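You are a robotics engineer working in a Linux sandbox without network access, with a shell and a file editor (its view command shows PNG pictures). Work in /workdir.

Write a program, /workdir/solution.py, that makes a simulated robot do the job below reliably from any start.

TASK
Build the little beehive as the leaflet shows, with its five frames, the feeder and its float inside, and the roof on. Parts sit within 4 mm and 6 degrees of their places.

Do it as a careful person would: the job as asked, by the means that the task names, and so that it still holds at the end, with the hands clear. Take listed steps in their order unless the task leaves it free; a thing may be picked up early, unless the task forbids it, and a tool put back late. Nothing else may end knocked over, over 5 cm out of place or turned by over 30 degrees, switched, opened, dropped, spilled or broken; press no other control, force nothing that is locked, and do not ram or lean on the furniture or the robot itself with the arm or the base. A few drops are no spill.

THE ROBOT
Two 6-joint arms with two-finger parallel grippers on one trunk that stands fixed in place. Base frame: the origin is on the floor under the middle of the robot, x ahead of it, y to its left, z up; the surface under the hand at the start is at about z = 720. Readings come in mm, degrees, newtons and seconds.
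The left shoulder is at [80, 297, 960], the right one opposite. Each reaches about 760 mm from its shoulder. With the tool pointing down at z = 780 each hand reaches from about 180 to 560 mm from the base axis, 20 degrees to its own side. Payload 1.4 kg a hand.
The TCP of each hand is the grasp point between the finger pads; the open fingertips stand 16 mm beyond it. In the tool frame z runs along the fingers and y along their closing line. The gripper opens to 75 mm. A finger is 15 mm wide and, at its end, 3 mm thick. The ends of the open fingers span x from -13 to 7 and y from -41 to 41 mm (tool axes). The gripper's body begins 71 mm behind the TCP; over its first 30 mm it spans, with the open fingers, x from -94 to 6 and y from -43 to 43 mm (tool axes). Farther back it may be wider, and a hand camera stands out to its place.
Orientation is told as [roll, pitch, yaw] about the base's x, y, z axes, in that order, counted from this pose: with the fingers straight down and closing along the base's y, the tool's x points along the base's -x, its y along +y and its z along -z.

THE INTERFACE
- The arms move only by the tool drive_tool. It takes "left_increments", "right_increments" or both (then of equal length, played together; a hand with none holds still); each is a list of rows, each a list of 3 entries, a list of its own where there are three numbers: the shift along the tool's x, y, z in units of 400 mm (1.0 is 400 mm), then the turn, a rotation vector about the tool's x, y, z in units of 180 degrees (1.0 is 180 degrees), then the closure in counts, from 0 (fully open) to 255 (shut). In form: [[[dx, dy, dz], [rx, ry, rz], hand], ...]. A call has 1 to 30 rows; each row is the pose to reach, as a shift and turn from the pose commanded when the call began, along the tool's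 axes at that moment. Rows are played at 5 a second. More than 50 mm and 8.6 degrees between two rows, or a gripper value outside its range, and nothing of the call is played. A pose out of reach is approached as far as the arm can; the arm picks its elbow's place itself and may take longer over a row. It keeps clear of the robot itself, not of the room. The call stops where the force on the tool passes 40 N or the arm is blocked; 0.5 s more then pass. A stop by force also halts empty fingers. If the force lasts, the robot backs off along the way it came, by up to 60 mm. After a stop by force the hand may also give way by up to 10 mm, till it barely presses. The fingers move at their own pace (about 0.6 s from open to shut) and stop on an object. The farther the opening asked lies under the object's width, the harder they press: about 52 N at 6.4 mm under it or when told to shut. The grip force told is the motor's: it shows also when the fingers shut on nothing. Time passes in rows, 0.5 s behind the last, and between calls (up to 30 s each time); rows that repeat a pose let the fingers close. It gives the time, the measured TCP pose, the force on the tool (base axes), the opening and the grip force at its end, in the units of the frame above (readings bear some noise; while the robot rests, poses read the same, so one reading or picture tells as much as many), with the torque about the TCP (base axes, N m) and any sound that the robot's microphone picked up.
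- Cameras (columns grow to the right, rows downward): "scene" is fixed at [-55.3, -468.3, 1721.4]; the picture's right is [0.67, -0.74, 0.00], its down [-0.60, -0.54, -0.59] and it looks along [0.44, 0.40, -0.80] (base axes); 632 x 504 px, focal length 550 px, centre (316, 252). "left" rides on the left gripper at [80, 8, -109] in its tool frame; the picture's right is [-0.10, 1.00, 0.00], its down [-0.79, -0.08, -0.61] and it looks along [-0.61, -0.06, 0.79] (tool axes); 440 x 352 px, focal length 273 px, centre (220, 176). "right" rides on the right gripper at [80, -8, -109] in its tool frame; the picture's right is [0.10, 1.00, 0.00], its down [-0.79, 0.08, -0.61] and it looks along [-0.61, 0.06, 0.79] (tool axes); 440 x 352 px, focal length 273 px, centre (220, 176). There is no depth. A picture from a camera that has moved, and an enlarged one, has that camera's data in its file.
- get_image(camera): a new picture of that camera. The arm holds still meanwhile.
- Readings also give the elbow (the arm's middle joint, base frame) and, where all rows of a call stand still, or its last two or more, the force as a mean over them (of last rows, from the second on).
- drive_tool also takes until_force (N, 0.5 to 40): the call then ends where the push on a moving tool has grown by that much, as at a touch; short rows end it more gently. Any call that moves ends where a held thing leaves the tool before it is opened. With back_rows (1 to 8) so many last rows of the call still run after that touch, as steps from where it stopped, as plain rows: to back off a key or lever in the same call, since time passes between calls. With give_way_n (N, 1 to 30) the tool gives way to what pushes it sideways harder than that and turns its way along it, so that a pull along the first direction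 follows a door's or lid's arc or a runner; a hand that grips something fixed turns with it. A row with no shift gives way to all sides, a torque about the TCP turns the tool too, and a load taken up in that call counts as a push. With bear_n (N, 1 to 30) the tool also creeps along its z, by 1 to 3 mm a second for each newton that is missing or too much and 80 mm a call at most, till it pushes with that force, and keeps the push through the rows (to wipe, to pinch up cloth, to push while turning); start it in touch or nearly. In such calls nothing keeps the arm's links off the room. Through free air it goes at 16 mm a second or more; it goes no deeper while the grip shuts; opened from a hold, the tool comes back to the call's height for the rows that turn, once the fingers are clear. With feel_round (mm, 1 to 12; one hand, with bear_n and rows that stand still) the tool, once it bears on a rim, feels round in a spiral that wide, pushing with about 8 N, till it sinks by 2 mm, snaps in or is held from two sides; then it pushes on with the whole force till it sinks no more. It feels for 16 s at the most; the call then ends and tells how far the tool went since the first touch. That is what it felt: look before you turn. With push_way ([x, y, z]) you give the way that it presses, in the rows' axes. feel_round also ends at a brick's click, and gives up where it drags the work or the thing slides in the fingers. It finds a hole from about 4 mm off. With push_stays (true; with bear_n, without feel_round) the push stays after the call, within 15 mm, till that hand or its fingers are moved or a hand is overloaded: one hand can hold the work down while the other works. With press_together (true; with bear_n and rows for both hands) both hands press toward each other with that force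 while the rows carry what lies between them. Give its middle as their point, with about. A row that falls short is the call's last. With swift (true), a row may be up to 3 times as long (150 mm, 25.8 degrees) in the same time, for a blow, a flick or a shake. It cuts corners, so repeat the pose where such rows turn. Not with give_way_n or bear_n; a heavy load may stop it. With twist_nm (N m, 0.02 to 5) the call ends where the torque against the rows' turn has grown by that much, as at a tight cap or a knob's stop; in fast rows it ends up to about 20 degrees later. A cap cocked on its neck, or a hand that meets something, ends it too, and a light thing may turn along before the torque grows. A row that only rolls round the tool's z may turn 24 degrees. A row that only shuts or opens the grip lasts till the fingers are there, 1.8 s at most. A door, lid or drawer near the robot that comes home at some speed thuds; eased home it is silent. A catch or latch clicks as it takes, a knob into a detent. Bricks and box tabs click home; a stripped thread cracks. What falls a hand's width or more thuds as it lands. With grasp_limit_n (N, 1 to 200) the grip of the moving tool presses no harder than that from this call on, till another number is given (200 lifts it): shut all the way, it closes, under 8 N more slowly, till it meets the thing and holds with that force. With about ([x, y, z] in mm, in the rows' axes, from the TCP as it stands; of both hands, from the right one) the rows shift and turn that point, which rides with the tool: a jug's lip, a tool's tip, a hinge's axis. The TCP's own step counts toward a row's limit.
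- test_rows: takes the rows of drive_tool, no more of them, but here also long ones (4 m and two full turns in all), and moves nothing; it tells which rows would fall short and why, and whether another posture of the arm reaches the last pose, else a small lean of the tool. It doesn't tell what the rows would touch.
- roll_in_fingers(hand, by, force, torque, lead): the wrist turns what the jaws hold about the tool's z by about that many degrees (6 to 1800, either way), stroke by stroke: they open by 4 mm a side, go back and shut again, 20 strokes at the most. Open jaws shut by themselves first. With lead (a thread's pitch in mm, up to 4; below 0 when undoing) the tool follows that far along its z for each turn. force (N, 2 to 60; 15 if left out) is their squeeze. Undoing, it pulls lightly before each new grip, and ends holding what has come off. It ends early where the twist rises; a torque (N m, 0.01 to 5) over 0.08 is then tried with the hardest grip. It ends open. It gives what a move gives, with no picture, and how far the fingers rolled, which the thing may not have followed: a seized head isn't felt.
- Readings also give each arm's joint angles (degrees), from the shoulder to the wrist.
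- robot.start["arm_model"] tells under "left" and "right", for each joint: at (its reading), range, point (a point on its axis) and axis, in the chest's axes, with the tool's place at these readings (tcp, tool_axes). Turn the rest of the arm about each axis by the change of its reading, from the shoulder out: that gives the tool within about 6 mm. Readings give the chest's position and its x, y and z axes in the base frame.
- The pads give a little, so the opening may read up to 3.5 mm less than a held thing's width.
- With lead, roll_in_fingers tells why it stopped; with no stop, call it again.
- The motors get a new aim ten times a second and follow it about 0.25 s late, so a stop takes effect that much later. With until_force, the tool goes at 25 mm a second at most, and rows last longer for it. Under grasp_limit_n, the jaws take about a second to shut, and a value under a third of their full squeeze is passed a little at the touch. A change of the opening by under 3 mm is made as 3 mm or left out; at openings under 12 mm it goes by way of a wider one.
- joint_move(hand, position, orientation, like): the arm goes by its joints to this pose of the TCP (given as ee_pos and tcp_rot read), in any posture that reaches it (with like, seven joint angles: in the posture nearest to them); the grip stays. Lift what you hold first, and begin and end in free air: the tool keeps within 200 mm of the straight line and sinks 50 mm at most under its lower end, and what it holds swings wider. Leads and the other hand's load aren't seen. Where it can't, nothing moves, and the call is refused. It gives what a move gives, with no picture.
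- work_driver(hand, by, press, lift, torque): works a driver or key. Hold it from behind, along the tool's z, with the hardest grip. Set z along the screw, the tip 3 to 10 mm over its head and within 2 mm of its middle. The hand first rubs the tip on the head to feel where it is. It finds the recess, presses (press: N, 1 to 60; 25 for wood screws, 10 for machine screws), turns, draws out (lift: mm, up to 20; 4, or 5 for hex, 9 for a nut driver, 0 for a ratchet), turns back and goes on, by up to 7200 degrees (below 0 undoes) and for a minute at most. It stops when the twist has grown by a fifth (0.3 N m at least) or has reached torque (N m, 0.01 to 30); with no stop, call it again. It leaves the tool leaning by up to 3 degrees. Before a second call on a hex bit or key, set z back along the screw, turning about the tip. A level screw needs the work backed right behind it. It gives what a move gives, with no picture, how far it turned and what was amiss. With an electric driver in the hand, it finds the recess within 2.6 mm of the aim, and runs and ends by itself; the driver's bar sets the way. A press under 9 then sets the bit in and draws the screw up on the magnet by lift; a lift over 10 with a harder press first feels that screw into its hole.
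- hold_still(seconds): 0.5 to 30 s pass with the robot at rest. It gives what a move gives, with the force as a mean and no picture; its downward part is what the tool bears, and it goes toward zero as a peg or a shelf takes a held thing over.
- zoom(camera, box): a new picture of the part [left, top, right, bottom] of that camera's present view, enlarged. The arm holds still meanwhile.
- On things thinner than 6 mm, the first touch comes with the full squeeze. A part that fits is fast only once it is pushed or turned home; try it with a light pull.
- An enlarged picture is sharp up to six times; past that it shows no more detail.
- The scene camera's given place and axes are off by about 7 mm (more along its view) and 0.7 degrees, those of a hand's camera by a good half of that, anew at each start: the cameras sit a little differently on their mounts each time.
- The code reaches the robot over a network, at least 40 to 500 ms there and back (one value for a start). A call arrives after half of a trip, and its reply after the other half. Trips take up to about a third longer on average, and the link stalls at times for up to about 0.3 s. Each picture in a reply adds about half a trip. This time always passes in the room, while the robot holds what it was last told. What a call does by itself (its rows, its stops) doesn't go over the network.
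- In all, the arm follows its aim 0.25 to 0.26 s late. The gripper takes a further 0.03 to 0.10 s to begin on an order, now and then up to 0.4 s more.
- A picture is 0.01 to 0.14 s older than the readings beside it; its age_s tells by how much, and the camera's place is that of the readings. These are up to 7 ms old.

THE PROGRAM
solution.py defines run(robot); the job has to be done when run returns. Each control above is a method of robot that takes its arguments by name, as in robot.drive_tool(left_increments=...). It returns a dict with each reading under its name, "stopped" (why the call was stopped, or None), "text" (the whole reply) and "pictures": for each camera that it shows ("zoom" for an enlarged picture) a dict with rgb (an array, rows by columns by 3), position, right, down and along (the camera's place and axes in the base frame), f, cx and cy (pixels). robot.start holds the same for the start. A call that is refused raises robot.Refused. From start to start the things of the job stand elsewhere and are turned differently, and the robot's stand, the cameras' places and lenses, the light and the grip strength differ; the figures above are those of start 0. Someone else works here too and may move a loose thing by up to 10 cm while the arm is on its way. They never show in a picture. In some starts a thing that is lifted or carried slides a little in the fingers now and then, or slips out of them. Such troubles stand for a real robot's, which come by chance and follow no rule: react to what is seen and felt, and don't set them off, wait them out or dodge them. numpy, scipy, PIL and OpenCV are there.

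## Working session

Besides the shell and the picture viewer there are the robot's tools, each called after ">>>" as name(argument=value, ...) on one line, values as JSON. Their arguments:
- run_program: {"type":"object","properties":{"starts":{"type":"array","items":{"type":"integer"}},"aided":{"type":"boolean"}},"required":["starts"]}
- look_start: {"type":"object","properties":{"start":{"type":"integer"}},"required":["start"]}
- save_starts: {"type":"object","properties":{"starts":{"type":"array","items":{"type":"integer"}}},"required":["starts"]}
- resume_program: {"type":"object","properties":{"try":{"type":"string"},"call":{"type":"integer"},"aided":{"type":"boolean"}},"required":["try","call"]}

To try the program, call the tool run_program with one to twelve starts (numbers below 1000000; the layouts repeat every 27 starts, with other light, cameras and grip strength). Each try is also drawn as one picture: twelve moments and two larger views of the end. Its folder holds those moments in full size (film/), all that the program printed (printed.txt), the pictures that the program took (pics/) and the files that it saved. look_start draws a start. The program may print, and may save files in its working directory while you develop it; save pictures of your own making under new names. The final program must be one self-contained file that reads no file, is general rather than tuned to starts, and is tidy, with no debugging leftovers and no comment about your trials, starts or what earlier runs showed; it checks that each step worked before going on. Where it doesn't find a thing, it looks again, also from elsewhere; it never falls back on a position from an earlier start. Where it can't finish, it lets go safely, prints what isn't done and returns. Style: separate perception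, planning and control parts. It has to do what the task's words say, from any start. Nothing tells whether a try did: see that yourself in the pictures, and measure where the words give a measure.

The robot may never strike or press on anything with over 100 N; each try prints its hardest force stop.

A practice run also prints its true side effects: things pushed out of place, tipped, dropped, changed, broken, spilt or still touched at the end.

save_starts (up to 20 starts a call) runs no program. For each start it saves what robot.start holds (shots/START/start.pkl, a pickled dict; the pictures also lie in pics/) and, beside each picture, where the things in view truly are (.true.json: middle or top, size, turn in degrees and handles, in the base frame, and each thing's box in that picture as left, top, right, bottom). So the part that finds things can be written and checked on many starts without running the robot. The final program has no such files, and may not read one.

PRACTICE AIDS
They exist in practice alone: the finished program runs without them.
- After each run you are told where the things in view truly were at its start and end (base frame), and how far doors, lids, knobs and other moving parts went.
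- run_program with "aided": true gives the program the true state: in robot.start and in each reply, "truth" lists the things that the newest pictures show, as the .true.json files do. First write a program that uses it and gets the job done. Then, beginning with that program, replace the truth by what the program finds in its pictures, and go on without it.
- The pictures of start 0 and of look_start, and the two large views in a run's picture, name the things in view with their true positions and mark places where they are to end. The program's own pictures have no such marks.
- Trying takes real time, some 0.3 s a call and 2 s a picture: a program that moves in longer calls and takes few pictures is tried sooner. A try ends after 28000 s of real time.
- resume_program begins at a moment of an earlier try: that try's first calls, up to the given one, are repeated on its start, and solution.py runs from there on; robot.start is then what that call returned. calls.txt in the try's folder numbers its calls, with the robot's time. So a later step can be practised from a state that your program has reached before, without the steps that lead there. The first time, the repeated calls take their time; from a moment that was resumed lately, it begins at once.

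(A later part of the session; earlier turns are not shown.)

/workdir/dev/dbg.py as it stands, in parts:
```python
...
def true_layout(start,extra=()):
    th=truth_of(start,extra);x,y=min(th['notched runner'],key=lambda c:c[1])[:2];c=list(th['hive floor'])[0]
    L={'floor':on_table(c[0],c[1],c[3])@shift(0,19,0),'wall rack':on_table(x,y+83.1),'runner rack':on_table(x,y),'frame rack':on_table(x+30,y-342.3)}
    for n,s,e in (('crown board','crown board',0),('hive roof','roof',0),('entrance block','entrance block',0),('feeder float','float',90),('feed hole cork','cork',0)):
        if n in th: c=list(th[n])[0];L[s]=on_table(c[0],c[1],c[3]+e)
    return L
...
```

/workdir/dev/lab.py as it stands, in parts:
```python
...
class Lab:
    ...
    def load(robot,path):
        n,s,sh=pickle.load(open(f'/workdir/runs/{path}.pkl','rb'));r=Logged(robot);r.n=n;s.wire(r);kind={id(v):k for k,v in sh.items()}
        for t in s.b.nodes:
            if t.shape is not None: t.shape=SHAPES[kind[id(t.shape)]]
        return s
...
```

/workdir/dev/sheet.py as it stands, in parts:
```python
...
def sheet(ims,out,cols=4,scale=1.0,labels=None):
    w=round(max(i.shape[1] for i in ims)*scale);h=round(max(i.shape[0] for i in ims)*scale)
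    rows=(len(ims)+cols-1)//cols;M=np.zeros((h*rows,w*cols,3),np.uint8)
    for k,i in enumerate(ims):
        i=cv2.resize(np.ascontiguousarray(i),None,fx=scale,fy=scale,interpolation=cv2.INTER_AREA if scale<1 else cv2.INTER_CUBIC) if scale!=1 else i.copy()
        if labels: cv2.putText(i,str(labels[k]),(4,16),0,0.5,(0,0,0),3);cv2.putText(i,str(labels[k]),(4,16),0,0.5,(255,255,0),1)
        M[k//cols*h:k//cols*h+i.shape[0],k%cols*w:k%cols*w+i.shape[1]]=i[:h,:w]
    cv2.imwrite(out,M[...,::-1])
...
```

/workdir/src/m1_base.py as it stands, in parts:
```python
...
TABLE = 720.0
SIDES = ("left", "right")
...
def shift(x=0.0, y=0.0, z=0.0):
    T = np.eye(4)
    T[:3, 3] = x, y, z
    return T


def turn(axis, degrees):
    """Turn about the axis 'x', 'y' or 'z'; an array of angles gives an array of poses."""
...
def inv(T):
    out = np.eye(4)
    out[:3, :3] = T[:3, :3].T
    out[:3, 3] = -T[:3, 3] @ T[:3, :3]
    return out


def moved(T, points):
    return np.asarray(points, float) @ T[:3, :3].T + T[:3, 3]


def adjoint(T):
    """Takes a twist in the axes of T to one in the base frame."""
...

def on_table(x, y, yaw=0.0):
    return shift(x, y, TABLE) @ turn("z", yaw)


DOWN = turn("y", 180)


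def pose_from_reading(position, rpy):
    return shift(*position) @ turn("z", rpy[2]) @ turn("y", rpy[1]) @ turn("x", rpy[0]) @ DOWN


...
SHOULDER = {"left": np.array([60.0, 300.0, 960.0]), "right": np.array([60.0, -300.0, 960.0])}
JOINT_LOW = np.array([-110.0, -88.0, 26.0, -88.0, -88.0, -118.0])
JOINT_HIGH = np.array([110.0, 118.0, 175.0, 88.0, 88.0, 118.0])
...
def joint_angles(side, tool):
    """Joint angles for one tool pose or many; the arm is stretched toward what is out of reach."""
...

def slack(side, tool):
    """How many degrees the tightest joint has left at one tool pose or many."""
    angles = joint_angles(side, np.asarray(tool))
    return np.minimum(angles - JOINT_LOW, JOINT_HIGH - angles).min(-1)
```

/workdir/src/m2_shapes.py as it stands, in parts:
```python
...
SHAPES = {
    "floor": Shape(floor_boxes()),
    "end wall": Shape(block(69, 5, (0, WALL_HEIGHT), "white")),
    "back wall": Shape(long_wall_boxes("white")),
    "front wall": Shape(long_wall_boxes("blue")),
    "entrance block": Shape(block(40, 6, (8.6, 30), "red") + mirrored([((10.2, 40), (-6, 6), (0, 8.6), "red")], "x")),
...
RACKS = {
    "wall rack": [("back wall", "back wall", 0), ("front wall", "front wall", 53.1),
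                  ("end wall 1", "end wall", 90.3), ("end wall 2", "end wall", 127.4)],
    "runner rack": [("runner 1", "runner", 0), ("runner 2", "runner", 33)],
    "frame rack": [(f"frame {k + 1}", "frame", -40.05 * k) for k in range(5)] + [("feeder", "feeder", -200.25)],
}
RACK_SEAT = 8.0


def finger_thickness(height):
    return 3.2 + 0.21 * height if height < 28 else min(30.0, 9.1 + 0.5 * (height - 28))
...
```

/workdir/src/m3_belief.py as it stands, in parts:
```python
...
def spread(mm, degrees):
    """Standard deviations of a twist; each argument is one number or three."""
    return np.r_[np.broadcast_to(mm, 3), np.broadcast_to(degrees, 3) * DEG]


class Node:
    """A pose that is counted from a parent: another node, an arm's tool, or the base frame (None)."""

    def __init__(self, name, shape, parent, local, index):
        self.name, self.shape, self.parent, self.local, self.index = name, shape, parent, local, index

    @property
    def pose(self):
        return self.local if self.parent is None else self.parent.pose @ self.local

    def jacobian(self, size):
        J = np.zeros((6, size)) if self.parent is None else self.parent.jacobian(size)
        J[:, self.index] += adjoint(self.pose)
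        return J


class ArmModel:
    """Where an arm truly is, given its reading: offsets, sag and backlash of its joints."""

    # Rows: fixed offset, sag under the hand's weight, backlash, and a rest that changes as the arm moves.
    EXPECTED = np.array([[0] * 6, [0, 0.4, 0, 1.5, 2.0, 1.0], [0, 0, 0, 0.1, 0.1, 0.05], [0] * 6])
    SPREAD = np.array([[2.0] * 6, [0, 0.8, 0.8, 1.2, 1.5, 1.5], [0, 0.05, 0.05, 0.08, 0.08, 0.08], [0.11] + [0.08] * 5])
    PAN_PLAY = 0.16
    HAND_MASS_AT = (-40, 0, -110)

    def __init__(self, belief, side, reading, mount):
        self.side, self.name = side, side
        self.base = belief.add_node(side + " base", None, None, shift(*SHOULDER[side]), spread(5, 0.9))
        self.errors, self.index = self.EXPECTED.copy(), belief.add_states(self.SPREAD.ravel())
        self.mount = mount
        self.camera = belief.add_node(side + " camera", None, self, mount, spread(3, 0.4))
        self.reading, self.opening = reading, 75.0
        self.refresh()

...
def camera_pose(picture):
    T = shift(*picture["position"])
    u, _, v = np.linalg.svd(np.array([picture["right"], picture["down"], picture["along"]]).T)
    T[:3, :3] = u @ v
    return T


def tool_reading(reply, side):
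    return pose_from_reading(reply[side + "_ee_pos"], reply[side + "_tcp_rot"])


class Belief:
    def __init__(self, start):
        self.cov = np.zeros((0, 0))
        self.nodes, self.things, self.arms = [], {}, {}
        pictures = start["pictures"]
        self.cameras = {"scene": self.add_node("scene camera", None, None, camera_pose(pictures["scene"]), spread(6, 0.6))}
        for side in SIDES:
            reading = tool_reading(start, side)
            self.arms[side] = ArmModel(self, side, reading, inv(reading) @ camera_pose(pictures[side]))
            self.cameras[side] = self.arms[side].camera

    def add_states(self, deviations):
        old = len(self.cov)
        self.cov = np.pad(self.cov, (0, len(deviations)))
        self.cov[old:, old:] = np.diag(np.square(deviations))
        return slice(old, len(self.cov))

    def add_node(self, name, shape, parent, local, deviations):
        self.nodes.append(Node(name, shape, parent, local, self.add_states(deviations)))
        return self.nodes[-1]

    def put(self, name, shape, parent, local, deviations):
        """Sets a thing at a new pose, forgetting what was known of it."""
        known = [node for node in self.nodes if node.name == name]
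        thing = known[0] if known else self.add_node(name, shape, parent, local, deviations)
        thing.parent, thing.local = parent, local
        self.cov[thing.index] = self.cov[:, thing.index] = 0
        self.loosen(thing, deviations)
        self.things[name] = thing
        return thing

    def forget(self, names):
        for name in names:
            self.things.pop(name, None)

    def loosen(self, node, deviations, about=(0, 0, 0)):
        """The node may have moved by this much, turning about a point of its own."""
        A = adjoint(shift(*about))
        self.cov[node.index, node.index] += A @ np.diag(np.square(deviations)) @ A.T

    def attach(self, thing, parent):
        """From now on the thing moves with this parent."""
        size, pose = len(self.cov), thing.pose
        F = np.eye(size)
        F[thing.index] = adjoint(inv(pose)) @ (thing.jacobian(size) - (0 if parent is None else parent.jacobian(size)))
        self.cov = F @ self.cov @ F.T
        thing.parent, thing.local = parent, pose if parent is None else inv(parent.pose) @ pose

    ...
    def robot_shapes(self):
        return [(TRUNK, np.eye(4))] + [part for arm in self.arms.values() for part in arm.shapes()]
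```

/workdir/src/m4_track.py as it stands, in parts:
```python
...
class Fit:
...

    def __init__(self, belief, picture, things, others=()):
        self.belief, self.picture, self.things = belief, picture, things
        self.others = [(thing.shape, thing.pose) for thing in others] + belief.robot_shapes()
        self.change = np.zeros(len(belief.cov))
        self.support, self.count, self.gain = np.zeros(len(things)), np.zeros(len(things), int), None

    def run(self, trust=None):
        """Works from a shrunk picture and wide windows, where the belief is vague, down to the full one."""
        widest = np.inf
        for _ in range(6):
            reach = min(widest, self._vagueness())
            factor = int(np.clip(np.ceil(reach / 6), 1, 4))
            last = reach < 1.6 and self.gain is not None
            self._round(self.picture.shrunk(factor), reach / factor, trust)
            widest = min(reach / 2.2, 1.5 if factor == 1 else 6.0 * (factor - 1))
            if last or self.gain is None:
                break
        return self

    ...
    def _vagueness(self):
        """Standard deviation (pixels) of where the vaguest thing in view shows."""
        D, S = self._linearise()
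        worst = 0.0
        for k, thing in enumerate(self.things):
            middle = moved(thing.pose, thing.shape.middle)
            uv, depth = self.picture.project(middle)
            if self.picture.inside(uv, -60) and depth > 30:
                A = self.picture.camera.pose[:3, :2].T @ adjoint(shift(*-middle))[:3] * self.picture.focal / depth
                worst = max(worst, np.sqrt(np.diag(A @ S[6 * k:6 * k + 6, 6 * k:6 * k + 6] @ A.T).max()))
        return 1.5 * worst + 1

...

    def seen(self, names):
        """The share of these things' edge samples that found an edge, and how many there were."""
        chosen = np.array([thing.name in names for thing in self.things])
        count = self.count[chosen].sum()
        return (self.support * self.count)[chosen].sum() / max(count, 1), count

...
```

```bash
cd /workdir; cat dev/dbg.py dev/lab.py dev/ov.py dev/t5.py solution.py; ls start0/pics shots/0 shots/0/*; ls runs/014_start6
```

```text
"development helpers: overlays, truth"
import sys,pickle,glob,json
sys.path.insert(0,'/workdir/src');sys.path.insert(0,'/workdir/dev')
from m4_track import *
from sheet import sheet
np.set_printoptions(precision=2,suppress=True,linewidth=170)
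def overlay(fit,sc=2):
    P=fit.picture;im=cv2.resize(np.ascontiguousarray(P.rgb),None,fx=sc,fy=sc,interpolation=cv2.INTER_CUBIC)
    e=Edges(P,fit.things,[(t.shape,t.pose) for t in fit.things]+fit.others)
    if len(e.uv):
        _,m=e.match(np.zeros(len(e.uv)),np.full(len(e.uv),.9))
        for (u,v),g in zip(e.uv*sc-.5,m): cv2.circle(im,(int(u*16),int(v*16)),14,(0,255,255) if g>.5 else (255,0,255),-1,cv2.LINE_AA,4)
    return im
def truth_of(start,extra=()):
    th={}
    for t in [t for f in glob.glob(f'/workdir/shots/{start%27}/pics/*.true.json') for t in json.load(open(f))['things']]+list(extra): th.setdefault(t['name'],set()).add((*t['centre'],t['yaw']))
    return th
def true_layout(start,extra=()):
    th=truth_of(start,extra);x,y=min(th['notched runner'],key=lambda c:c[1])[:2];c=list(th['hive floor'])[0]
    L={'floor':on_table(c[0],c[1],c[3])@shift(0,19,0),'wall rack':on_table(x,y+83.1),'runner rack':on_table(x,y),'frame rack':on_table(x+30,y-342.3)}
    for n,s,e in (('crown board','crown board',0),('hive roof','roof',0),('entrance block','entrance block',0),('feeder float','float',90),('feed hole cork','cork',0)):
        if n in th: c=list(th[n])[0];L[s]=on_table(c[0],c[1],c[3]+e)
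    return L
def init_truth(b,start,extra=(),mm=1.,deg=1.):
    for n,T in true_layout(start,extra).items():
        r=b.put(n,SHAPES[n],None,T,spread((mm,mm,.1),(.03,.03,deg)))
        for name,kind,y in RACKS.get(n,()): b.put(name,SHAPES[kind],r,shift(0,y,RACK_SEAT),spread((.7,.3,.2),(.3,.05,.1)))
def table_colour(rgb):
    F=colour_features(cv2.GaussianBlur(rgb,(0,0),1.5)).reshape(-1,3);c=np.array([.07,-.12]);F=F[F[:,2]>4.6]
    for r in (.1,.06,.04): k=np.linalg.norm(F[:,:2]-c,axis=1)<r;c=np.median(F[k,:2],axis=0)
    return np.median(F[k],axis=0)
"harness for experiments: logs calls, saves overlays, checkpoints"
from dbg import *
from m7_control import *
import m5_search,time,os
class Logged:
    def __init__(s,robot): s.r=robot;s.n=0;s.start=robot.start;s.Refused=robot.Refused
    def __getattr__(s,k):
        f=getattr(s.r,k)
        def g(**a):
            s.n+=1;s.last=f(**a);return s.last
        return g
def tw(T): t=twist_of(T);return np.r_[t[:3],t[3:]/DEG]
_settle=Fit.settle;COUNT=[0];ROBOT=[None]
def settle(f):
    _settle(f);os.makedirs('ov',exist_ok=True);n=ROBOT[0].n
    cv2.imwrite(f'ov/{n:04d}.jpg',overlay(f,1.5 if f.picture.size[0]<500 else 1.0444)[...,::-1],[cv2.IMWRITE_JPEG_QUALITY,92])
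    with open('looks.txt','a') as o: print(n,f.picture.camera.name,round(f.picture.focal),' '.join(f'{t.name}:{q:.2f}/{c}' for t,q,c in zip(f.things,f.support,f.count) if c>5),file=o)
Fit.settle=settle
def start_no(): return int(os.getcwd().split('start')[-1].split('_')[0])
class Lab:
    def __init__(s,robot):
        s.robot=ROBOT[0]=Logged(robot);s.b=Belief(robot.start);s.eyes=Eyes(s.robot,s.b);s.hands={k:Hand(s.robot,s.b,k) for k in SIDES};s.T=s.b.things
    def save(s,name):
        r=s.robot
        for o in (s,s.eyes,*s.hands.values()): o.robot=None
        pickle.dump((r.n,s,{k:v for k,v in SHAPES.items()}),open(name+'.pkl','wb'));s.wire(r);print('checkpoint',name,'call',r.n)
    def wire(s,r):
        for o in (s,s.eyes,*s.hands.values()): o.robot=r
        ROBOT[0]=r
    @staticmethod
    def load(robot,path):
        n,s,sh=pickle.load(open(f'/workdir/runs/{path}.pkl','rb'));r=Logged(robot);r.n=n;s.wire(r);kind={id(v):k for k,v in sh.items()}
        for t in s.b.nodes:
            if t.shape is not None: t.shape=SHAPES[kind[id(t.shape)]]
        return s
    def view(s,side,target,d,el,bearing=None,zmin=900):
        h=s.hands[side];sp=Space(s.b,side,h.model.opening,h.load)
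        for T in viewpoints(s.b,side,np.array(target,float),d,el,bearing):
            if T[2,3]>zmin and sp.room(T)>30 and sp.route(T): h.travel(T);return s.eyes.look(side)
        print('no view',side,target)
    def calibrate(s):
        mid=lambda n:moved(s.T[n].pose,s.T[n].shape.middle)
        s.eyes.look('scene')
        for side,names in (('left',('wall rack','floor','runner rack','floor','wall rack')),('right',('frame rack','floor','frame rack','floor','frame rack'))):
            for n,(el,db,d) in zip(names,((60,0,380),(55,0,380),(75,70,330),(45,-40,400),(70,-60,330))):
                p=mid(n);a=np.arctan2(*(p-SHOULDER[side])[1::-1])/DEG;s.view(side,p,d,el,a+db)
            if side=='left': s.view('left',mid('wall rack'),380,60)
def choose(L,side,thing,places,points,width,opening,rise,leans=range(0,45,5),yaws=(0,180),post=np.eye(4),near=()):
    H=L.T['floor'].pose;C=[]
    for p,a,l,V in itertools.product(points,yaws,leans,places):
        G=grasp(p,a,l);A=thing.pose@G;B=H@V@G
        q=slack(side,np.array([A,lifted(A,min(rise,110)),B,lifted(B,rise)])).min();C.append((min(q,20)-.1*abs(l)-.12*abs(p[0]),q,p,a,l,V,G))
    sp=Space(L.b,side,opening);sp2=Space(L.b,side,width+4,ignore=[thing,*near])
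    for c in sorted(C,key=lambda c:-c[0]):
        if sp.room(thing.pose@c[6],other_arm=False)>1 and sp2.room(H@c[5]@c[6],other_arm=False)>1: print('grasp',thing.name,side,c[1:5]);return c[5],c[6]
def servo(L,h,target,cams,tol=(.5,.3),n=4,around=None,tag=''):
    for k in range(n):
        for c in cams: L.eyes.look(c,None if around is None or c==h.side else around())
        cur,goal=target();e=tw(inv(goal)@cur);print(' ',tag,'err',e,'read-cmd',tw(inv(h.command)@h.model.reading)[:3])
        if (np.abs(e[:2]).max()<tol[0] and np.abs(e[3:]).max()<tol[1]) or k==n-1: return e
        R=h.model.reading;h._play([h.model.command_for(goal@inv(cur)@h.pose)@inv(R)@h.command],True,0)
def pick(L,side,thing,G,opening,up=45,**kw):
    h=L.hands[side];h.grip(opening);h.travel(lifted(thing.pose@G,45));f=L.eyes.look(side);print('seen',f.seen([thing.name]))
    h.move([thing.pose@G]);servo(L,h,lambda:(thing.pose@G@inv(G)@inv(thing.pose)@h.pose@inv(G),thing.pose),[side],(.8,.7),2,tag='pick')
    w=h.grip(0,**kw);print('width',w,h.reply[side+'_finger_force'],h.reply[side+'_force'])
    L.b.attach(thing,h.model);L.b.loosen(thing,spread((.7,1.5,.7),(1,.5,1)),about=G[:3,3]);L.b.observe(thing,h.model,inv(G),np.r_[np.inf,.3,np.inf,.4*DEG,np.inf,.3*DEG]);h.load=thing
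    h.move([lifted(h.pose,up)],jolt=.1);L.eyes.look(side);print('in hand',tw(inv(thing.pose)@h.pose@inv(G)),h.reply[side+'_grip_width'])
import sys,glob,cv2
from sheet import sheet
run=glob.glob(f'/workdir/runs/{int(sys.argv[1]):03d}_*')[0];idx=eval(sys.argv[2]);have=sorted(int(f[-8:-4]) for f in glob.glob(run+'/ov/*.jpg'))
idx=[i for i in have if i in idx] if isinstance(idx,range) else [have[i] if i<0 else i for i in idx]
sheet([cv2.imread(f'{run}/ov/{i:04d}.jpg')[...,::-1] for i in idx],'/workdir/v/a.png',int(sys.argv[3]) if len(sys.argv)>3 else 3,float(sys.argv[4]) if len(sys.argv)>4 else .7,idx)
from dbg import *
from m5_search import *
import time
ims=[]
for st in eval(sys.argv[1]):
    d=pickle.load(open(f'/workdir/shots/{st}/start.pkl','rb'));b=Belief(d);e=Eyes(type('R',(),dict(start=d)),b);L=true_layout(st);out=[];t=time.time()
    for cam in ('scene','left','right'):
        pic=e._picture(cam,d['pictures'][cam])
        if cam!='scene': f=e._fit(pic);out.append('|%s %.2f/%d'%(cam,*f.seen(b.things)));f.settle()
        for n in LOOKS:
            if n in b.things: continue
            if e.find(pic,n):
                r=max(e.rated,key=lambda r:r[0]);x=twist_of(inv(L[n])@b.things[n].pose) if n in L else np.zeros(6)
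                a=x[5]/DEG;a=a if n=='floor' else 0 if n=='cork' else (a+90)%180-90
                out.append('%s%s(%.0f,%.0f s%.2f c%.2f)'%('!!' if np.hypot(*x[:2])>25 or abs(a)>8 else '',n[:6],np.hypot(*x[:2]),a,r[1],r[4]))
        if cam=='scene':
            f=Fit(b,pic,list(b.things.values()));ims.append(overlay(f,1.5))
    print(st,'%.0fs'%(time.time()-t),*out,'MISSING',[n for n in LOOKS if n not in b.things])
sheet(ims[:6],'/workdir/v/a.png',3,.55)
import sys; sys.path.insert(0,'/workdir/dev')
from lab import *
def run(robot):
    L=Lab.load(robot,'011_start6/slid')
    h=L.hands['left'];fl=L.T['floor'];w=L.T['end wall 1']
    P=shift(END_WALL_X,0,FLOOR_TOP)@turn('z',90)
    V,G=choose(L,'left',w,[P,P@turn('z',180)],[(x,0,95) for x in (0,20,-20)],10,28,125)
    L.view('right',moved(fl.pose,(0,0,150)),500,35,zmin=930)
    pick(L,'left',w,G,28);print(h.reply['text'][-300:])
    if h.model.opening<5: return
    h.travel(lifted(fl.pose@V,130)@inv(w.local))
    around=lambda:np.r_[moved(w.pose,w.shape.corners),moved(fl.pose,fl.shape.corners[1::2])]
    def look():
        L.eyes.look('left');L.eyes.look('right',around());return tw(inv(lifted(fl.pose@V,115))@w.pose)
    look();bias=np.eye(4)
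    def cmd(T): return bias@h.model.command_for(fl.pose@V@shift(0,0,115)@T@inv(w.local))
    for mode,ey,ez in [('none',0,0),('none',0,0),('none',1.2,0)]+[(m,*e) for e in ((1.5,0),(-2,0),(0,.8),(1.5,-.8)) for m in ('wig','feel')]:
        O=shift(0,ey,0)@turn('z',ez)
        for k in range(2):
            h._play([cmd(shift(0,0,z)@O) for z in (10,10,8,6,4,3)],True,0);e=look()
            bias=fl.pose@V@shift(0,0,115)@step(.8*(twist_of(shift(0,0,3)@O)-e*[1,1,1,DEG,DEG,DEG])*[1,1,0,0,0,1])@inv(fl.pose@V@shift(0,0,115))@bias
        F=fl.pose;z0=h.model.reading[2,3];t0=h.reply['time']
        if mode=='none': st=h._play([cmd(shift(0,0,z)@O) for z in (1,-1,-3,-5,-7)],True,.1)
        elif mode=='wig':
            st=h._play([cmd(shift(0,a*np.sin(k*np.pi/3),2-8*min(1,k/24))@turn('z',.35*a*np.sin(k*np.pi/4.5))@O) for k,a in enumerate(np.r_[np.linspace(1,3.5,22),3.5,3.5,3,2,1,0,0])],True,.1)
        else:
            st=h._play([h.command],True,.1,bear_n=6,feel_round=4,push_way=(-h.command[2,:3]).tolist());print(h.reply['text'][-260:].replace('\n','|'));h.command=h.model.reading
        L.b.loosen(fl,spread((1,1,0),(0,0,.5)));L.b.loosen(w,spread((.3,.1,.3),(.2,.3,.1)),about=G[:3,3]);e2=look()
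        print(mode,'before',e,'after',e2,'dz %.1f'%(h.model.reading[2,3]-z0),st,h.reply['left_force'],'floor',tw(inv(F)@fl.pose)[[0,1,5]],'%.1fs'%(h.reply['time']-t0))
        h._play(between(h.command,lifted(h.command,12-e2[2]),10,3),True,.1);L.b.loosen(fl,spread((1,1,0),(0,0,.5)));look()
    print('in hand',tw(inv(w.pose)@h.pose@inv(G)))
shots/0/start.pkl

shots/0:
pics
start.pkl

shots/0/pics:
000_left.json
000_left.png
000_left.true.json
000_right.json
000_right.png
000_right.true.json
000_scene.json
000_scene.png
000_scene.true.json

start0/pics:
000_left.json
000_left.png
000_right.json
000_right.png
000_scene.json
000_scene.png
calls.txt
film
film.png
looks.txt
ov
pics
printed.txt
solution.py
```

View /workdir/start0/pics/000_scene.png

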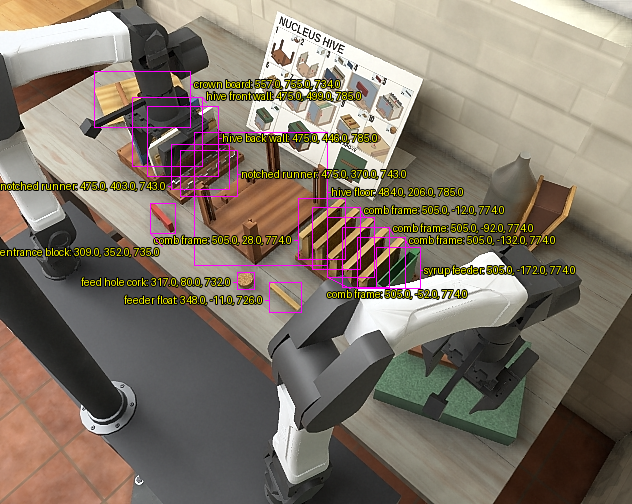

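```bash
cd /workdir; python3 -c "
import json
d=json.load(open('shots/0/pics/000_scene.true.json'))
print(d.keys())
for t in d['things']: print({k:v for k,v in t.items() if k!='box'})
print({k:v for k,v in d.items() if k!='things'})
"; ls v; ls runs/002_start0/pics | head -50; cat runs/014_start6/calls.txt | tail -5
```

```text
dict_keys(['time_s', 'things'])
{'name': 'hive floor', 'centre': [484.0, 206.0, 785.0], 'size': [234.0, 212.0, 130.0], 'yaw': 179.0, 'tilt': 0, 'foot_top_z': [720.0, 850.0]}
{'name': 'hive end wall', 'centre': [475.0, 543.0, 785.0], 'size': [10.0, 138.0, 115.0], 'yaw': -90.0, 'tilt': 0, 'foot_top_z': [728.0, 843.0]}
{'name': 'hive front wall', 'centre': [475.0, 499.0, 785.0], 'size': [198.0, 23.0, 115.0], 'yaw': 0.0, 'tilt': 0, 'foot_top_z': [728.0, 843.0]}
{'name': 'hive back wall', 'centre': [475.0, 446.0, 785.0], 'size': [198.0, 23.0, 115.0], 'yaw': 0.0, 'tilt': 0, 'foot_top_z': [728.0, 843.0]}
{'name': 'notched runner', 'centre': [475.0, 403.0, 743.0], 'size': [180.0, 4.0, 30.0], 'yaw': 0.0, 'tilt': 0, 'foot_top_z': [728.0, 758.0]}
{'name': 'notched runner', 'centre': [475.0, 370.0, 743.0], 'size': [180.0, 4.0, 30.0], 'yaw': 0.0, 'tilt': 0, 'foot_top_z': [728.0, 758.0]}
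{'name': 'comb frame', 'centre': [505.0, 28.0, 774.0], 'size': [20.0, 138.0, 93.0], 'yaw': -90.0, 'tilt': 0, 'foot_top_z': [728.0, 821.0]}
{'name': 'comb frame', 'centre': [505.0, -12.0, 774.0], 'size': [20.0, 138.0, 93.0], 'yaw': -90.0, 'tilt': 0, 'foot_top_z': [728.0, 821.0]}
{'name': 'comb frame', 'centre': [505.0, -52.0, 774.0], 'size': [20.0, 138.0, 93.0], 'yaw': -90.0, 'tilt': 0, 'foot_top_z': [728.0, 821.0]}
{'name': 'comb frame', 'centre': [505.0, -92.0, 774.0], 'size': [20.0, 138.0, 93.0], 'yaw': -90.0, 'tilt': 0, 'foot_top_z': [728.0, 821.0]}
{'name': 'comb frame', 'centre': [505.0, -132.0, 774.0], 'size': [20.0, 138.0, 93.0], 'yaw': -90.0, 'tilt': 0, 'foot_top_z': [728.0, 821.0]}
{'name': 'syrup feeder', 'centre': [505.0, -172.0, 774.0], 'size': [22.0, 138.0, 93.0], 'yaw': -90.0, 'tilt': 0, 'foot_top_z': [728.0, 821.0]}
{'name': 'feeder float', 'centre': [348.0, -11.0, 726.0], 'size': [12.0, 96.0, 12.0], 'yaw': -3.0, 'tilt': 0, 'foot_top_z': [720.0, 732.0]}
{'name': 'entrance block', 'centre': [309.0, 352.0, 735.0], 'size': [80.0, 12.0, 30.0], 'yaw': -97.0, 'tilt': 0, 'foot_top_z': [720.0, 750.0]}
{'name': 'crown board', 'centre': [557.0, 755.0, 734.0], 'size': [232.0, 172.0, 28.0], 'yaw': 158.0, 'tilt': 0, 'foot_top_z': [720.0, 748.0]}
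{'name': 'feed hole cork', 'centre': [317.0, 80.0, 732.0], 'size': [34.0, 34.0, 24.0], 'yaw': 24.0, 'tilt': 0, 'foot_top_z': [720.0, 744.0]}
{'time_s': 0.0}
a.png
b.png
000_left.json
000_left.png
000_right.json
000_right.png
000_scene.json
000_scene.png
001_zoom.json
001_zoom.png
002_zoom.json
002_zoom.png
192 324.0 s get_image
193 324.7 s zoom
194 327.7 s drive_tool
195 328.1 s get_image
196 328.9 s zoom
```

```bash
cd /workdir; python3 -c "
import cv2
for k in (1,2):
    im=cv2.imread(f'runs/002_start0/pics/00{k}_zoom.png');print(im.shape)
"; cat dev/sheet.py; cat tools_montage.py
```

```text
(504, 632, 3)
(504, 632, 3)
import sys,pickle,cv2,numpy as np
def sheet(ims,out,cols=4,scale=1.0,labels=None):
    w=round(max(i.shape[1] for i in ims)*scale);h=round(max(i.shape[0] for i in ims)*scale)
    rows=(len(ims)+cols-1)//cols;M=np.zeros((h*rows,w*cols,3),np.uint8)
    for k,i in enumerate(ims):
        i=cv2.resize(np.ascontiguousarray(i),None,fx=scale,fy=scale,interpolation=cv2.INTER_AREA if scale<1 else cv2.INTER_CUBIC) if scale!=1 else i.copy()
        if labels: cv2.putText(i,str(labels[k]),(4,16),0,0.5,(0,0,0),3);cv2.putText(i,str(labels[k]),(4,16),0,0.5,(255,255,0),1)
        M[k//cols*h:k//cols*h+i.shape[0],k%cols*w:k%cols*w+i.shape[1]]=i[:h,:w]
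    cv2.imwrite(out,M[...,::-1])
if __name__=='__main__':
    it=pickle.load(open(sys.argv[1],'rb'));idx=eval(sys.argv[2])
    sheet([it[i]['pic']['rgb'] for i in idx],'/workdir/v/a.png',int(sys.argv[3]),float(sys.argv[4]),list(idx))
import sys
from PIL import Image
def montage(files,out,cols=2,scale=1.0):
    ims=[Image.open(f).convert('RGB') for f in files]
    w=max(i.width for i in ims);h=max(i.height for i in ims)
    w=int(w*scale);h=int(h*scale)
    rows=(len(ims)+cols-1)//cols
    M=Image.new('RGB',(w*cols,h*rows))
    for k,i in enumerate(ims):
        M.paste(i.resize((int(i.width*scale),int(i.height*scale)),Image.LANCZOS),((k%cols)*w,(k//cols)*h))
    M.save(out)
if __name__=='__main__':
    montage(sys.argv[4:],sys.argv[1],int(sys.argv[2]),float(sys.argv[3]))
```

View /workdir/runs/002_start0/pics/001_zoom.png

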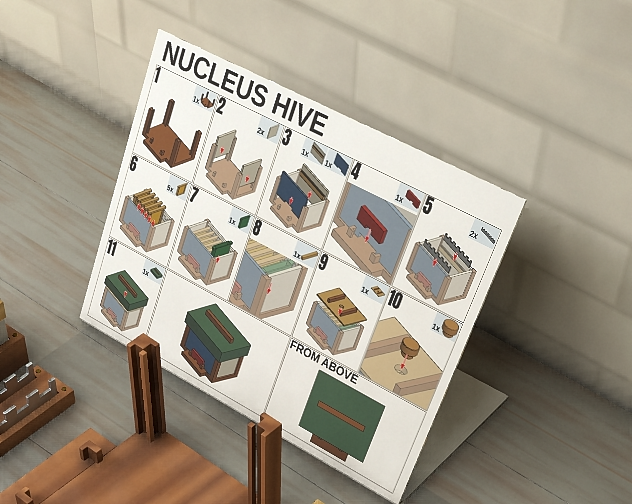

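```bash
cd /workdir/dev; cat > top.py <<'E'
"rectified top view of the scene picture (table plane), relative to the runner rack"
from dbg import *
ims=[]
for st in range(14):
    d=pickle.load(open(f'/workdir/shots/{st}/start.pkl','rb'));p=d['pictures']['scene'];L=true_layout(st);X,Y=L['runner rack'][:2,3]
    s=3.2;ys,xs=np.meshgrid(np.arange(Y+560,Y-900,-s),np.arange(X+400,60,-s))
    P=moved(inv(camera_pose(p)),np.c_[xs.ravel(),ys.ravel(),np.full(xs.size,720.)]);uv=(P[:,:2]/P[:,2:]*p['f']+[p['cx'],p['cy']]).reshape(*xs.shape,2).astype(np.float32)
    im=cv2.remap(p['rgb'],uv[...,0],uv[...,1],cv2.INTER_LINEAR);r=int(278/s);im[r,::3]=(255,0,0);im[int((X+400-160)/s),::3]=(255,255,0);ims.append(im)
sheet(ims,'/workdir/v/a.png',3,1,list(range(14)))
E
python3 top.py
```

```text
(no output)
```

View /workdir/v/a.png

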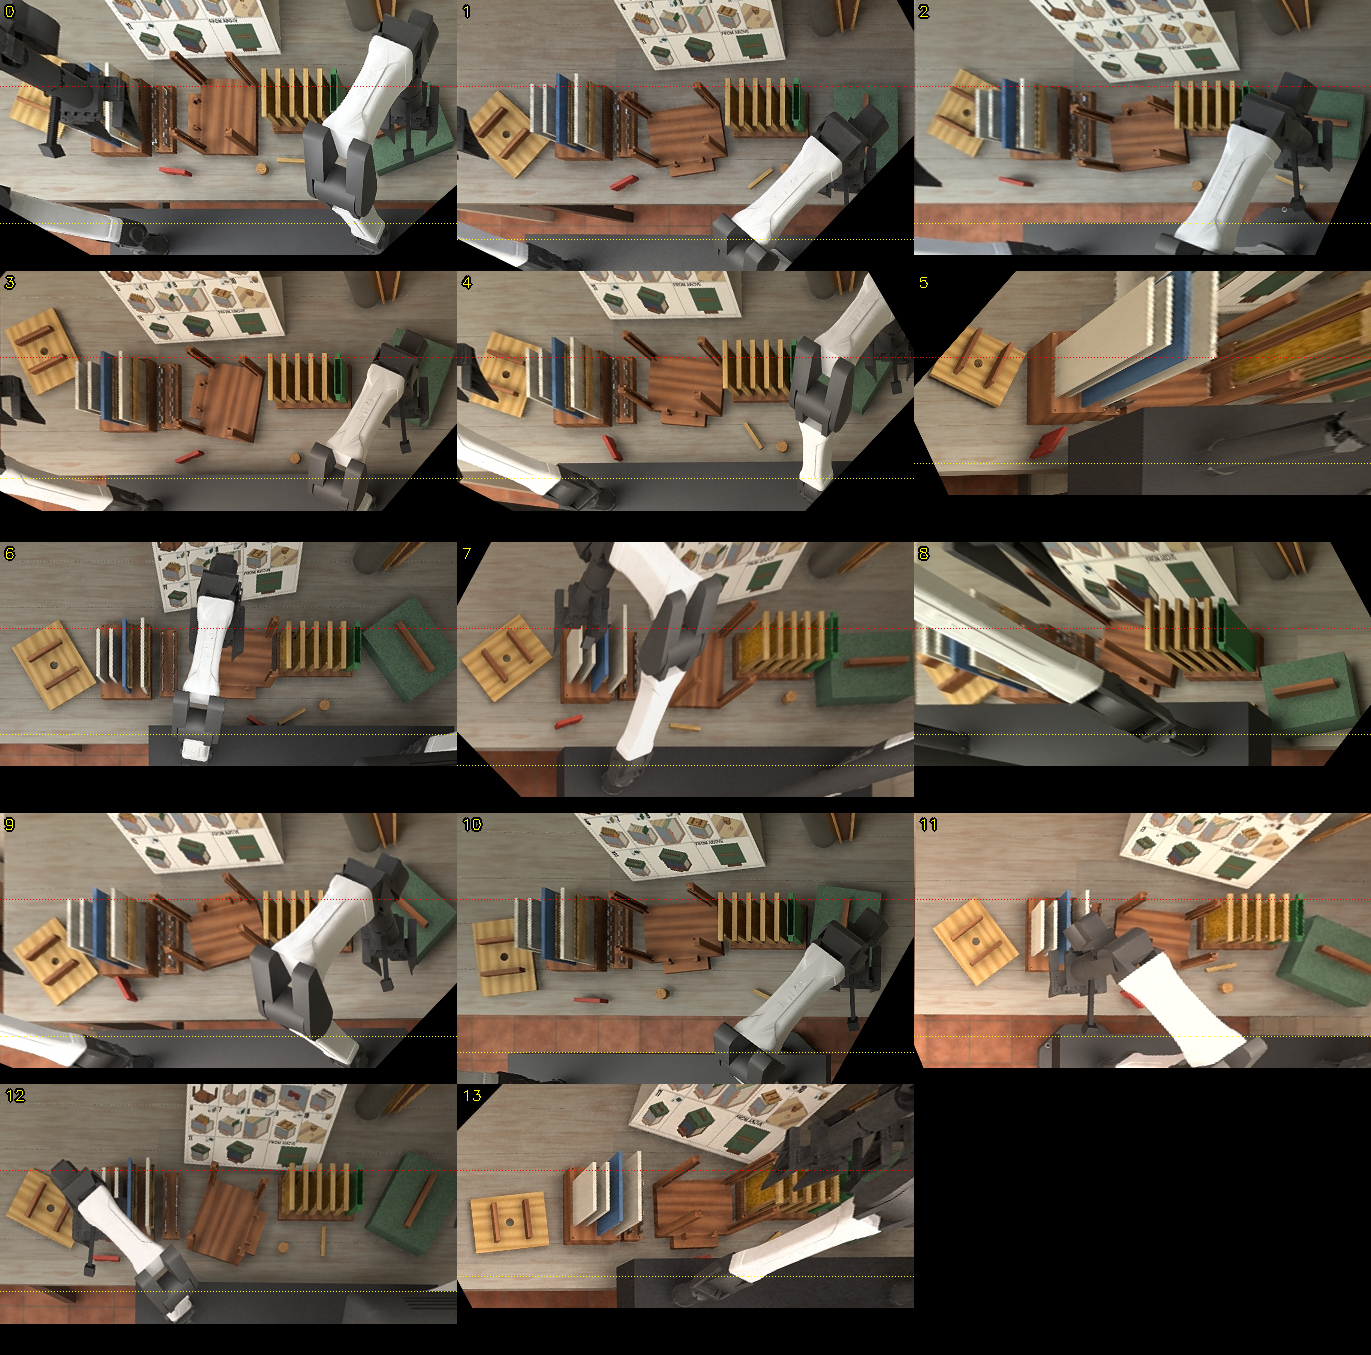

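```bash
cd /workdir
python3 - <<'E'
import re
p='src/m3_belief.py';s=open(p).read()
old=s[s.index('class Node:'):s.index('class ArmModel:')]
new='''class Node:
    """A pose that is counted from a parent: another node, an arm's tool, or the base frame (None)."""

    def __init__(self, name, shape, parent, local, index):
        self.name, self.shape, self.parent, self.local, self.index = name, shape, parent, local, index
        self.lost = False

    @property
    def pose(self):
        return self.local if self.parent is None else self.parent.pose @ self.local

    @property
    def middle(self):
        return moved(self.pose, self.shape.middle)

    @property
    def corners(self):
        return moved(self.pose, self.shape.corners)

    @property
    def line(self):
        """This node and the nodes that it rides on."""
        return [self] + (self.parent.line if isinstance(self.parent, Node) else [])

    def jacobian(self, size):
        J = np.zeros((6, size)) if self.parent is None else self.parent.jacobian(size)
        J[:, self.index] += adjoint(self.pose)
        return J


'''
s=s.replace(old,new)
s=s.replace("""belief.add_node(side + " base", None, None, shift(*SHOULDER[side]), spread(5, 0.9))""","""belief.add_node(side + " base", None, None, shift(*SHOULDER[side]), spread(5, 1.0))""")
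s=s.replace('''    def jacobian(self, size):
        J = self.base.jacobian(size)
        axes''','''    def slack(self, tools):
        """How many degrees the tightest joint has left at one true tool pose or many."""
        angles = joint_angles(self.side, shift(*SHOULDER[self.side]) @ inv(self.base.pose) @ np.asarray(tools))
        return slack(angles - self.errors[0] - self.USUAL_LEVERS * self.errors[1])

    def jacobian(self, size):
        J = self.base.jacobian(size)
        axes''')
s=s.replace("    HAND_MASS_AT = (-40, 0, -110)\n","    HAND_MASS_AT = (-40, 0, -110)\n    USUAL_LEVERS = np.array([0, 1.3, 1.1, 0.25, 0, 0])\n")
old=s[s.index('        self.nodes, self.things, self.arms'):s.index('    def attach(')]
new='''        self.nodes, self.things, self.arms = [], {}, {}
        pictures = start["pictures"]
        self.cameras = {"scene": self.add_node("scene camera", None, None, camera_pose(pictures["scene"]), spread(6, 0.6))}
        for side in SIDES:
            reading = tool_reading(start, side)
            self.arms[side] = ArmModel(self, side, reading, inv(reading) @ camera_pose(pictures[side]))
            self.cameras[side] = self.arms[side].camera
        for name in (*RACKS, *LOOSE):
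            root = self.things[name] = self.add_node(name, SHAPES[name], None, np.eye(4), np.zeros(6))
            root.lost = True
            for part, kind, y in RACKS.get(name, ()):
                self.things[part] = self.add_node(part, SHAPES[kind], root, shift(0, y, RACK_SEAT), self.IN_RACK)

    def add_states(self, deviations):
        old = len(self.cov)
        self.cov = np.pad(self.cov, (0, len(deviations)))
        self.cov[old:, old:] = np.diag(np.square(deviations))
        return slice(old, len(self.cov))

    def add_node(self, name, shape, parent, local, deviations):
        self.nodes.append(Node(name, shape, parent, local, self.add_states(deviations)))
        return self.nodes[-1]

    def known(self):
        return [thing for thing in self.things.values() if not any(node.lost for node in thing.line)]

    def family(self, thing):
        """The thing and all that rides on it."""
        return [other for other in self.things.values() if thing in other.line]

    def put(self, thing, parent, local, deviations):
        """Sets a thing at a new pose, forgetting what was known of it."""
        thing.parent, thing.local, thing.lost = parent, local, False
        self.cov[thing.index] = self.cov[:, thing.index] = 0
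        self.loosen(thing, deviations)

    def loosen(self, node, deviations, frame=np.eye(4)):
        """The node may have moved by this much along and about a frame that is given in its own axes."""
        A = adjoint(frame)
        self.cov[node.index, node.index] += A @ np.diag(np.square(deviations)) @ A.T

'''
s=s.replace(old,new)
s=s.replace("class Belief:\n","class Belief:\n    IN_RACK = spread((0.7, 0.3, 0.2), (0.3, 0.05, 0.1))\n\n")
open(p,'w').write(s)

p='src/m1_base.py';s=open(p).read()
old=s[s.index('def slack('):]
new='''def slack(angles):
    """How many degrees the tightest joint has left; the elbow's last ones count half, as they add little reach."""
    return np.minimum((angles - JOINT_LOW) * [1, 1, 0.5, 1, 1, 1], JOINT_HIGH - angles).min(-1)
'''
s=s.replace(old,new)
s=s.replace('''def on_table(x, y, yaw=0.0):
    return shift(x, y, TABLE) @ turn("z", yaw)
''','''def on_table(x, y, yaw=0.0):
    """A pose on the table; arrays give an array of poses."""
    T = turn("z", yaw)
    T[..., 0, 3], T[..., 1, 3], T[..., 2, 3] = x, y, TABLE
    return T


def lifted(T, height):
    return shift(0, 0, height) @ T
''')
open(p,'w').write(s)

p='src/m2_shapes.py';s=open(p).read()
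s=s.replace("RACK_SEAT = 8.0\n",'RACK_SEAT = 8.0\nSMALL = ("entrance block", "float", "cork")\nLOOSE = ("floor", "roof", "crown board") + SMALL\n')
open(p,'w').write(s)

p='src/m4_track.py';s=open(p).read()
s=s.replace('''    def seen(self, names):
        """The share of these things' edge samples that found an edge, and how many there were."""
        chosen = np.array([thing.name in names for thing in self.things])''','''    def seen(self, things):
        """The share of these things' edge samples that found an edge, and how many there were."""
        chosen = np.array([thing in things for thing in self.things], bool)''')
s=s.replace('''            middle = moved(thing.pose, thing.shape.middle)
''','''            middle = thing.middle
''')
s=s.replace('''    def __init__(self, belief, picture, things, others=()):
        self.belief, self.picture, self.things = belief, picture, things
        self.others = [(thing.shape, thing.pose) for thing in others] + belief.robot_shapes()
        self.change = np.zeros(len(belief.cov))
        self.support, self.count, self.gain = np.zeros(len(things)), np.zeros(len(things), int), None
''','''    def __init__(self, belief, picture):
        self.belief, self.picture, self.things = belief, picture, belief.known()
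        self.others = belief.robot_shapes()
        self.change = np.zeros(len(belief.cov))
        self.support, self.count, self.gain = np.zeros(len(self.things)), np.zeros(len(self.things), int), None
''')
s=s.replace('''        widest = np.inf
        for _ in range(6):''','''        widest = np.inf
        for _ in range(6 if self.things else 0):''')
open(p,'w').write(s)
E
python3 - <<'E'
import pickle,numpy as np
d=pickle.load(open('/workdir/shots/0/start.pkl','rb'))
for j in d['arm_model']['left']['joints'] if 'joints' in d['arm_model']['left'] else [d['arm_model']['left']]: print(j)
print([k for k in d])
E
cat dev/t3.py | head -40
```

```text
{'at': [7.63, 2.02, 0.0, 99.55, 78.31, 90.33, 7.39], 'range': [[-148.0, 173.0], [-88.0, 118.0], [0.0, 0.0], [2.0, 175.0], [-88.0, 88.0], [2.0, 178.0], [-118.0, 118.0]], 'point': [[60.0, 300.0, -40.9], [79.8, 297.3, 0.0], [79.8, 297.3, 0.0], [89.1, 296.1, 263.8], [338.9, 262.6, 273.4], [378.2, 257.4, 199.5], [339.1, 262.8, 164.1]], 'axis': [[0.0, 0.0, -1.0], [0.1327, 0.9912, 0.0], [0.0, 0.0, 0.0], [0.1327, 0.9912, 0.0], [0.1327, 0.9912, 0.0], [0.9912, -0.1327, 0.0019], [-0.0027, -0.0054, 1.0]], 'slides': [False, False, False, False, False, False, False], 'tcp': [295.5, 263.7, 33.0], 'tool_axes': [[-1.0, 0.0041, -0.0026], [0.0041, 1.0, 0.0054], [0.0027, 0.0054, -1.0]]}
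['stopped', 'text', 'time', 'left_ee_pos', 'left_tcp_rot', 'left_force', 'left_ft_torque', 'left_grip_width', 'left_finger_force', 'left_joint angles', 'left_elbow', 'right_ee_pos', 'right_tcp_rot', 'right_force', 'right_ft_torque', 'right_grip_width', 'right_finger_force', 'right_joint angles', 'right_elbow', 'chest position', 'chest axes', 'pictures', 'arm_model']
from dbg import *
def grasps(lines,offsets,leans=range(-30,45,5),yaws=(0,180)):
    G=[];C=[]
    for (x,y,z,a),o,f,l in itertools.product(lines,offsets,yaws,leans):
        G.append(shift(x,y,z)@turn('z',a)@shift(o,0,0)@turn('z',f)@turn('y',-l)@DOWN@shift(0,0,-16));C.append((o,f,l))
    return np.array(G),np.array(C)
GR={'end wall':grasps([(0,0,95,0)],(0,-20,20,-40,40)),'back wall':grasps([(0,0,95,0)],(0,-25,25,-50,50)),'runner':grasps([(0,0,23,0)],(0,-30,30)),'frame':grasps([(0,0,82,0)],(0,-15,15,-30,30)),
 'entrance block':grasps([(0,0,18,0)],(0,),range(-40,45,5)),'float':grasps([(0,0,5,0)],(0,-25,25)),'crown board':grasps([(50,0,15,90),(-50,0,15,90)],(0,-20,20,-40,40)),'cork':grasps([(0,0,14,0)],(0,),range(-30,35,10),range(0,360,30)),'roof':grasps([(0,0,54,0)],(0,))}
GR['front wall']=GR['back wall'];GR['feeder']=GR['frame']
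Z=lambda a:turn('z',a)
both=lambda T:[T,T@Z(180)]
ST=[('end wall 1','end wall',both(shift(106.3,0,14.7)@Z(90)),125),('end wall 2','end wall',both(shift(-106.3,0,14.7)@Z(90)),125),('back wall','back wall',[shift(0,76.3,14.7)],125),('front wall','front wall',[shift(0,-76.3,14.7)@Z(180)],125),
('entrance block','entrance block',both(shift(0,-89,20)@turn('x',25)),60),('runner 1','runner',both(shift(0,64,92)),50),('runner 2','runner',both(shift(0,-64,92)),50),
('frame 1','frame',both(shift(-75,0,27)@Z(90)),112),('frame 5','frame',both(shift(45,0,27)@Z(90)),112),('feeder','feeder',both(shift(75,0,27)@Z(90)),112),('float','float',both(shift(75,0,112)@Z(90)),30),
('crown board','crown board',both(shift(0,0,124)),20),('cork','cork',[shift(0,0,124)@Z(a) for a in range(0,360,30)],40),('roof','roof',both(shift(0,0,108)),55)]
def sl(side,T,G,h): return np.minimum(slack(side,T@G),slack(side,shift(0,0,h)@T@G))
for st in range(14):
    L=true_layout(st);X,Y=L['runner rack'][:2,3]
    for r in RACKS:
        for n,k,y in RACKS[r]: L[n]=L[r]@shift(0,y,8)
    picks={n:{s:sl(s,L[n],GR[k][0],125 if 'wall' in n else 100 if k in('frame','feeder') else 40) for s in SIDES} for n,k,_,_ in ST if n in L}
    res=[]
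    for x,y,a in itertools.product(range(280,461,30),Y+np.array([-200,-167,-134]),range(0,360,15)):
        H=on_table(x,y,a);sc={}
        for n,k,V,h in ST:
            if n in picks and max(p.max() for p in picks[n].values())>3:
                sc[n]=max(np.minimum(picks[n][s],sl(s,H@v,GR[k][0],h)).max() for s in SIDES if picks[n][s].max()>3 for v in V)
                if sc[n]<0: break
        res.append((round(min(sc.values())),x,int(y-Y),a,min(sc,key=sc.get)))
    res.sort(reverse=True)
    print(st,(X,Y),'floor',L['floor'][:2,3].round(),round(yaw_of(L['floor'])),'pick',{n:round(max(p.max() for p in picks[n].values())) for n in picks if max(p.max() for p in picks[n].values())<12},'\n    ',res[:3],'n>5:',sum(r[0]>5 for r in res),sorted({r[3] for r in res if r[0]>5}),sorted({r[1] for r in res if r[0]>5}))
```

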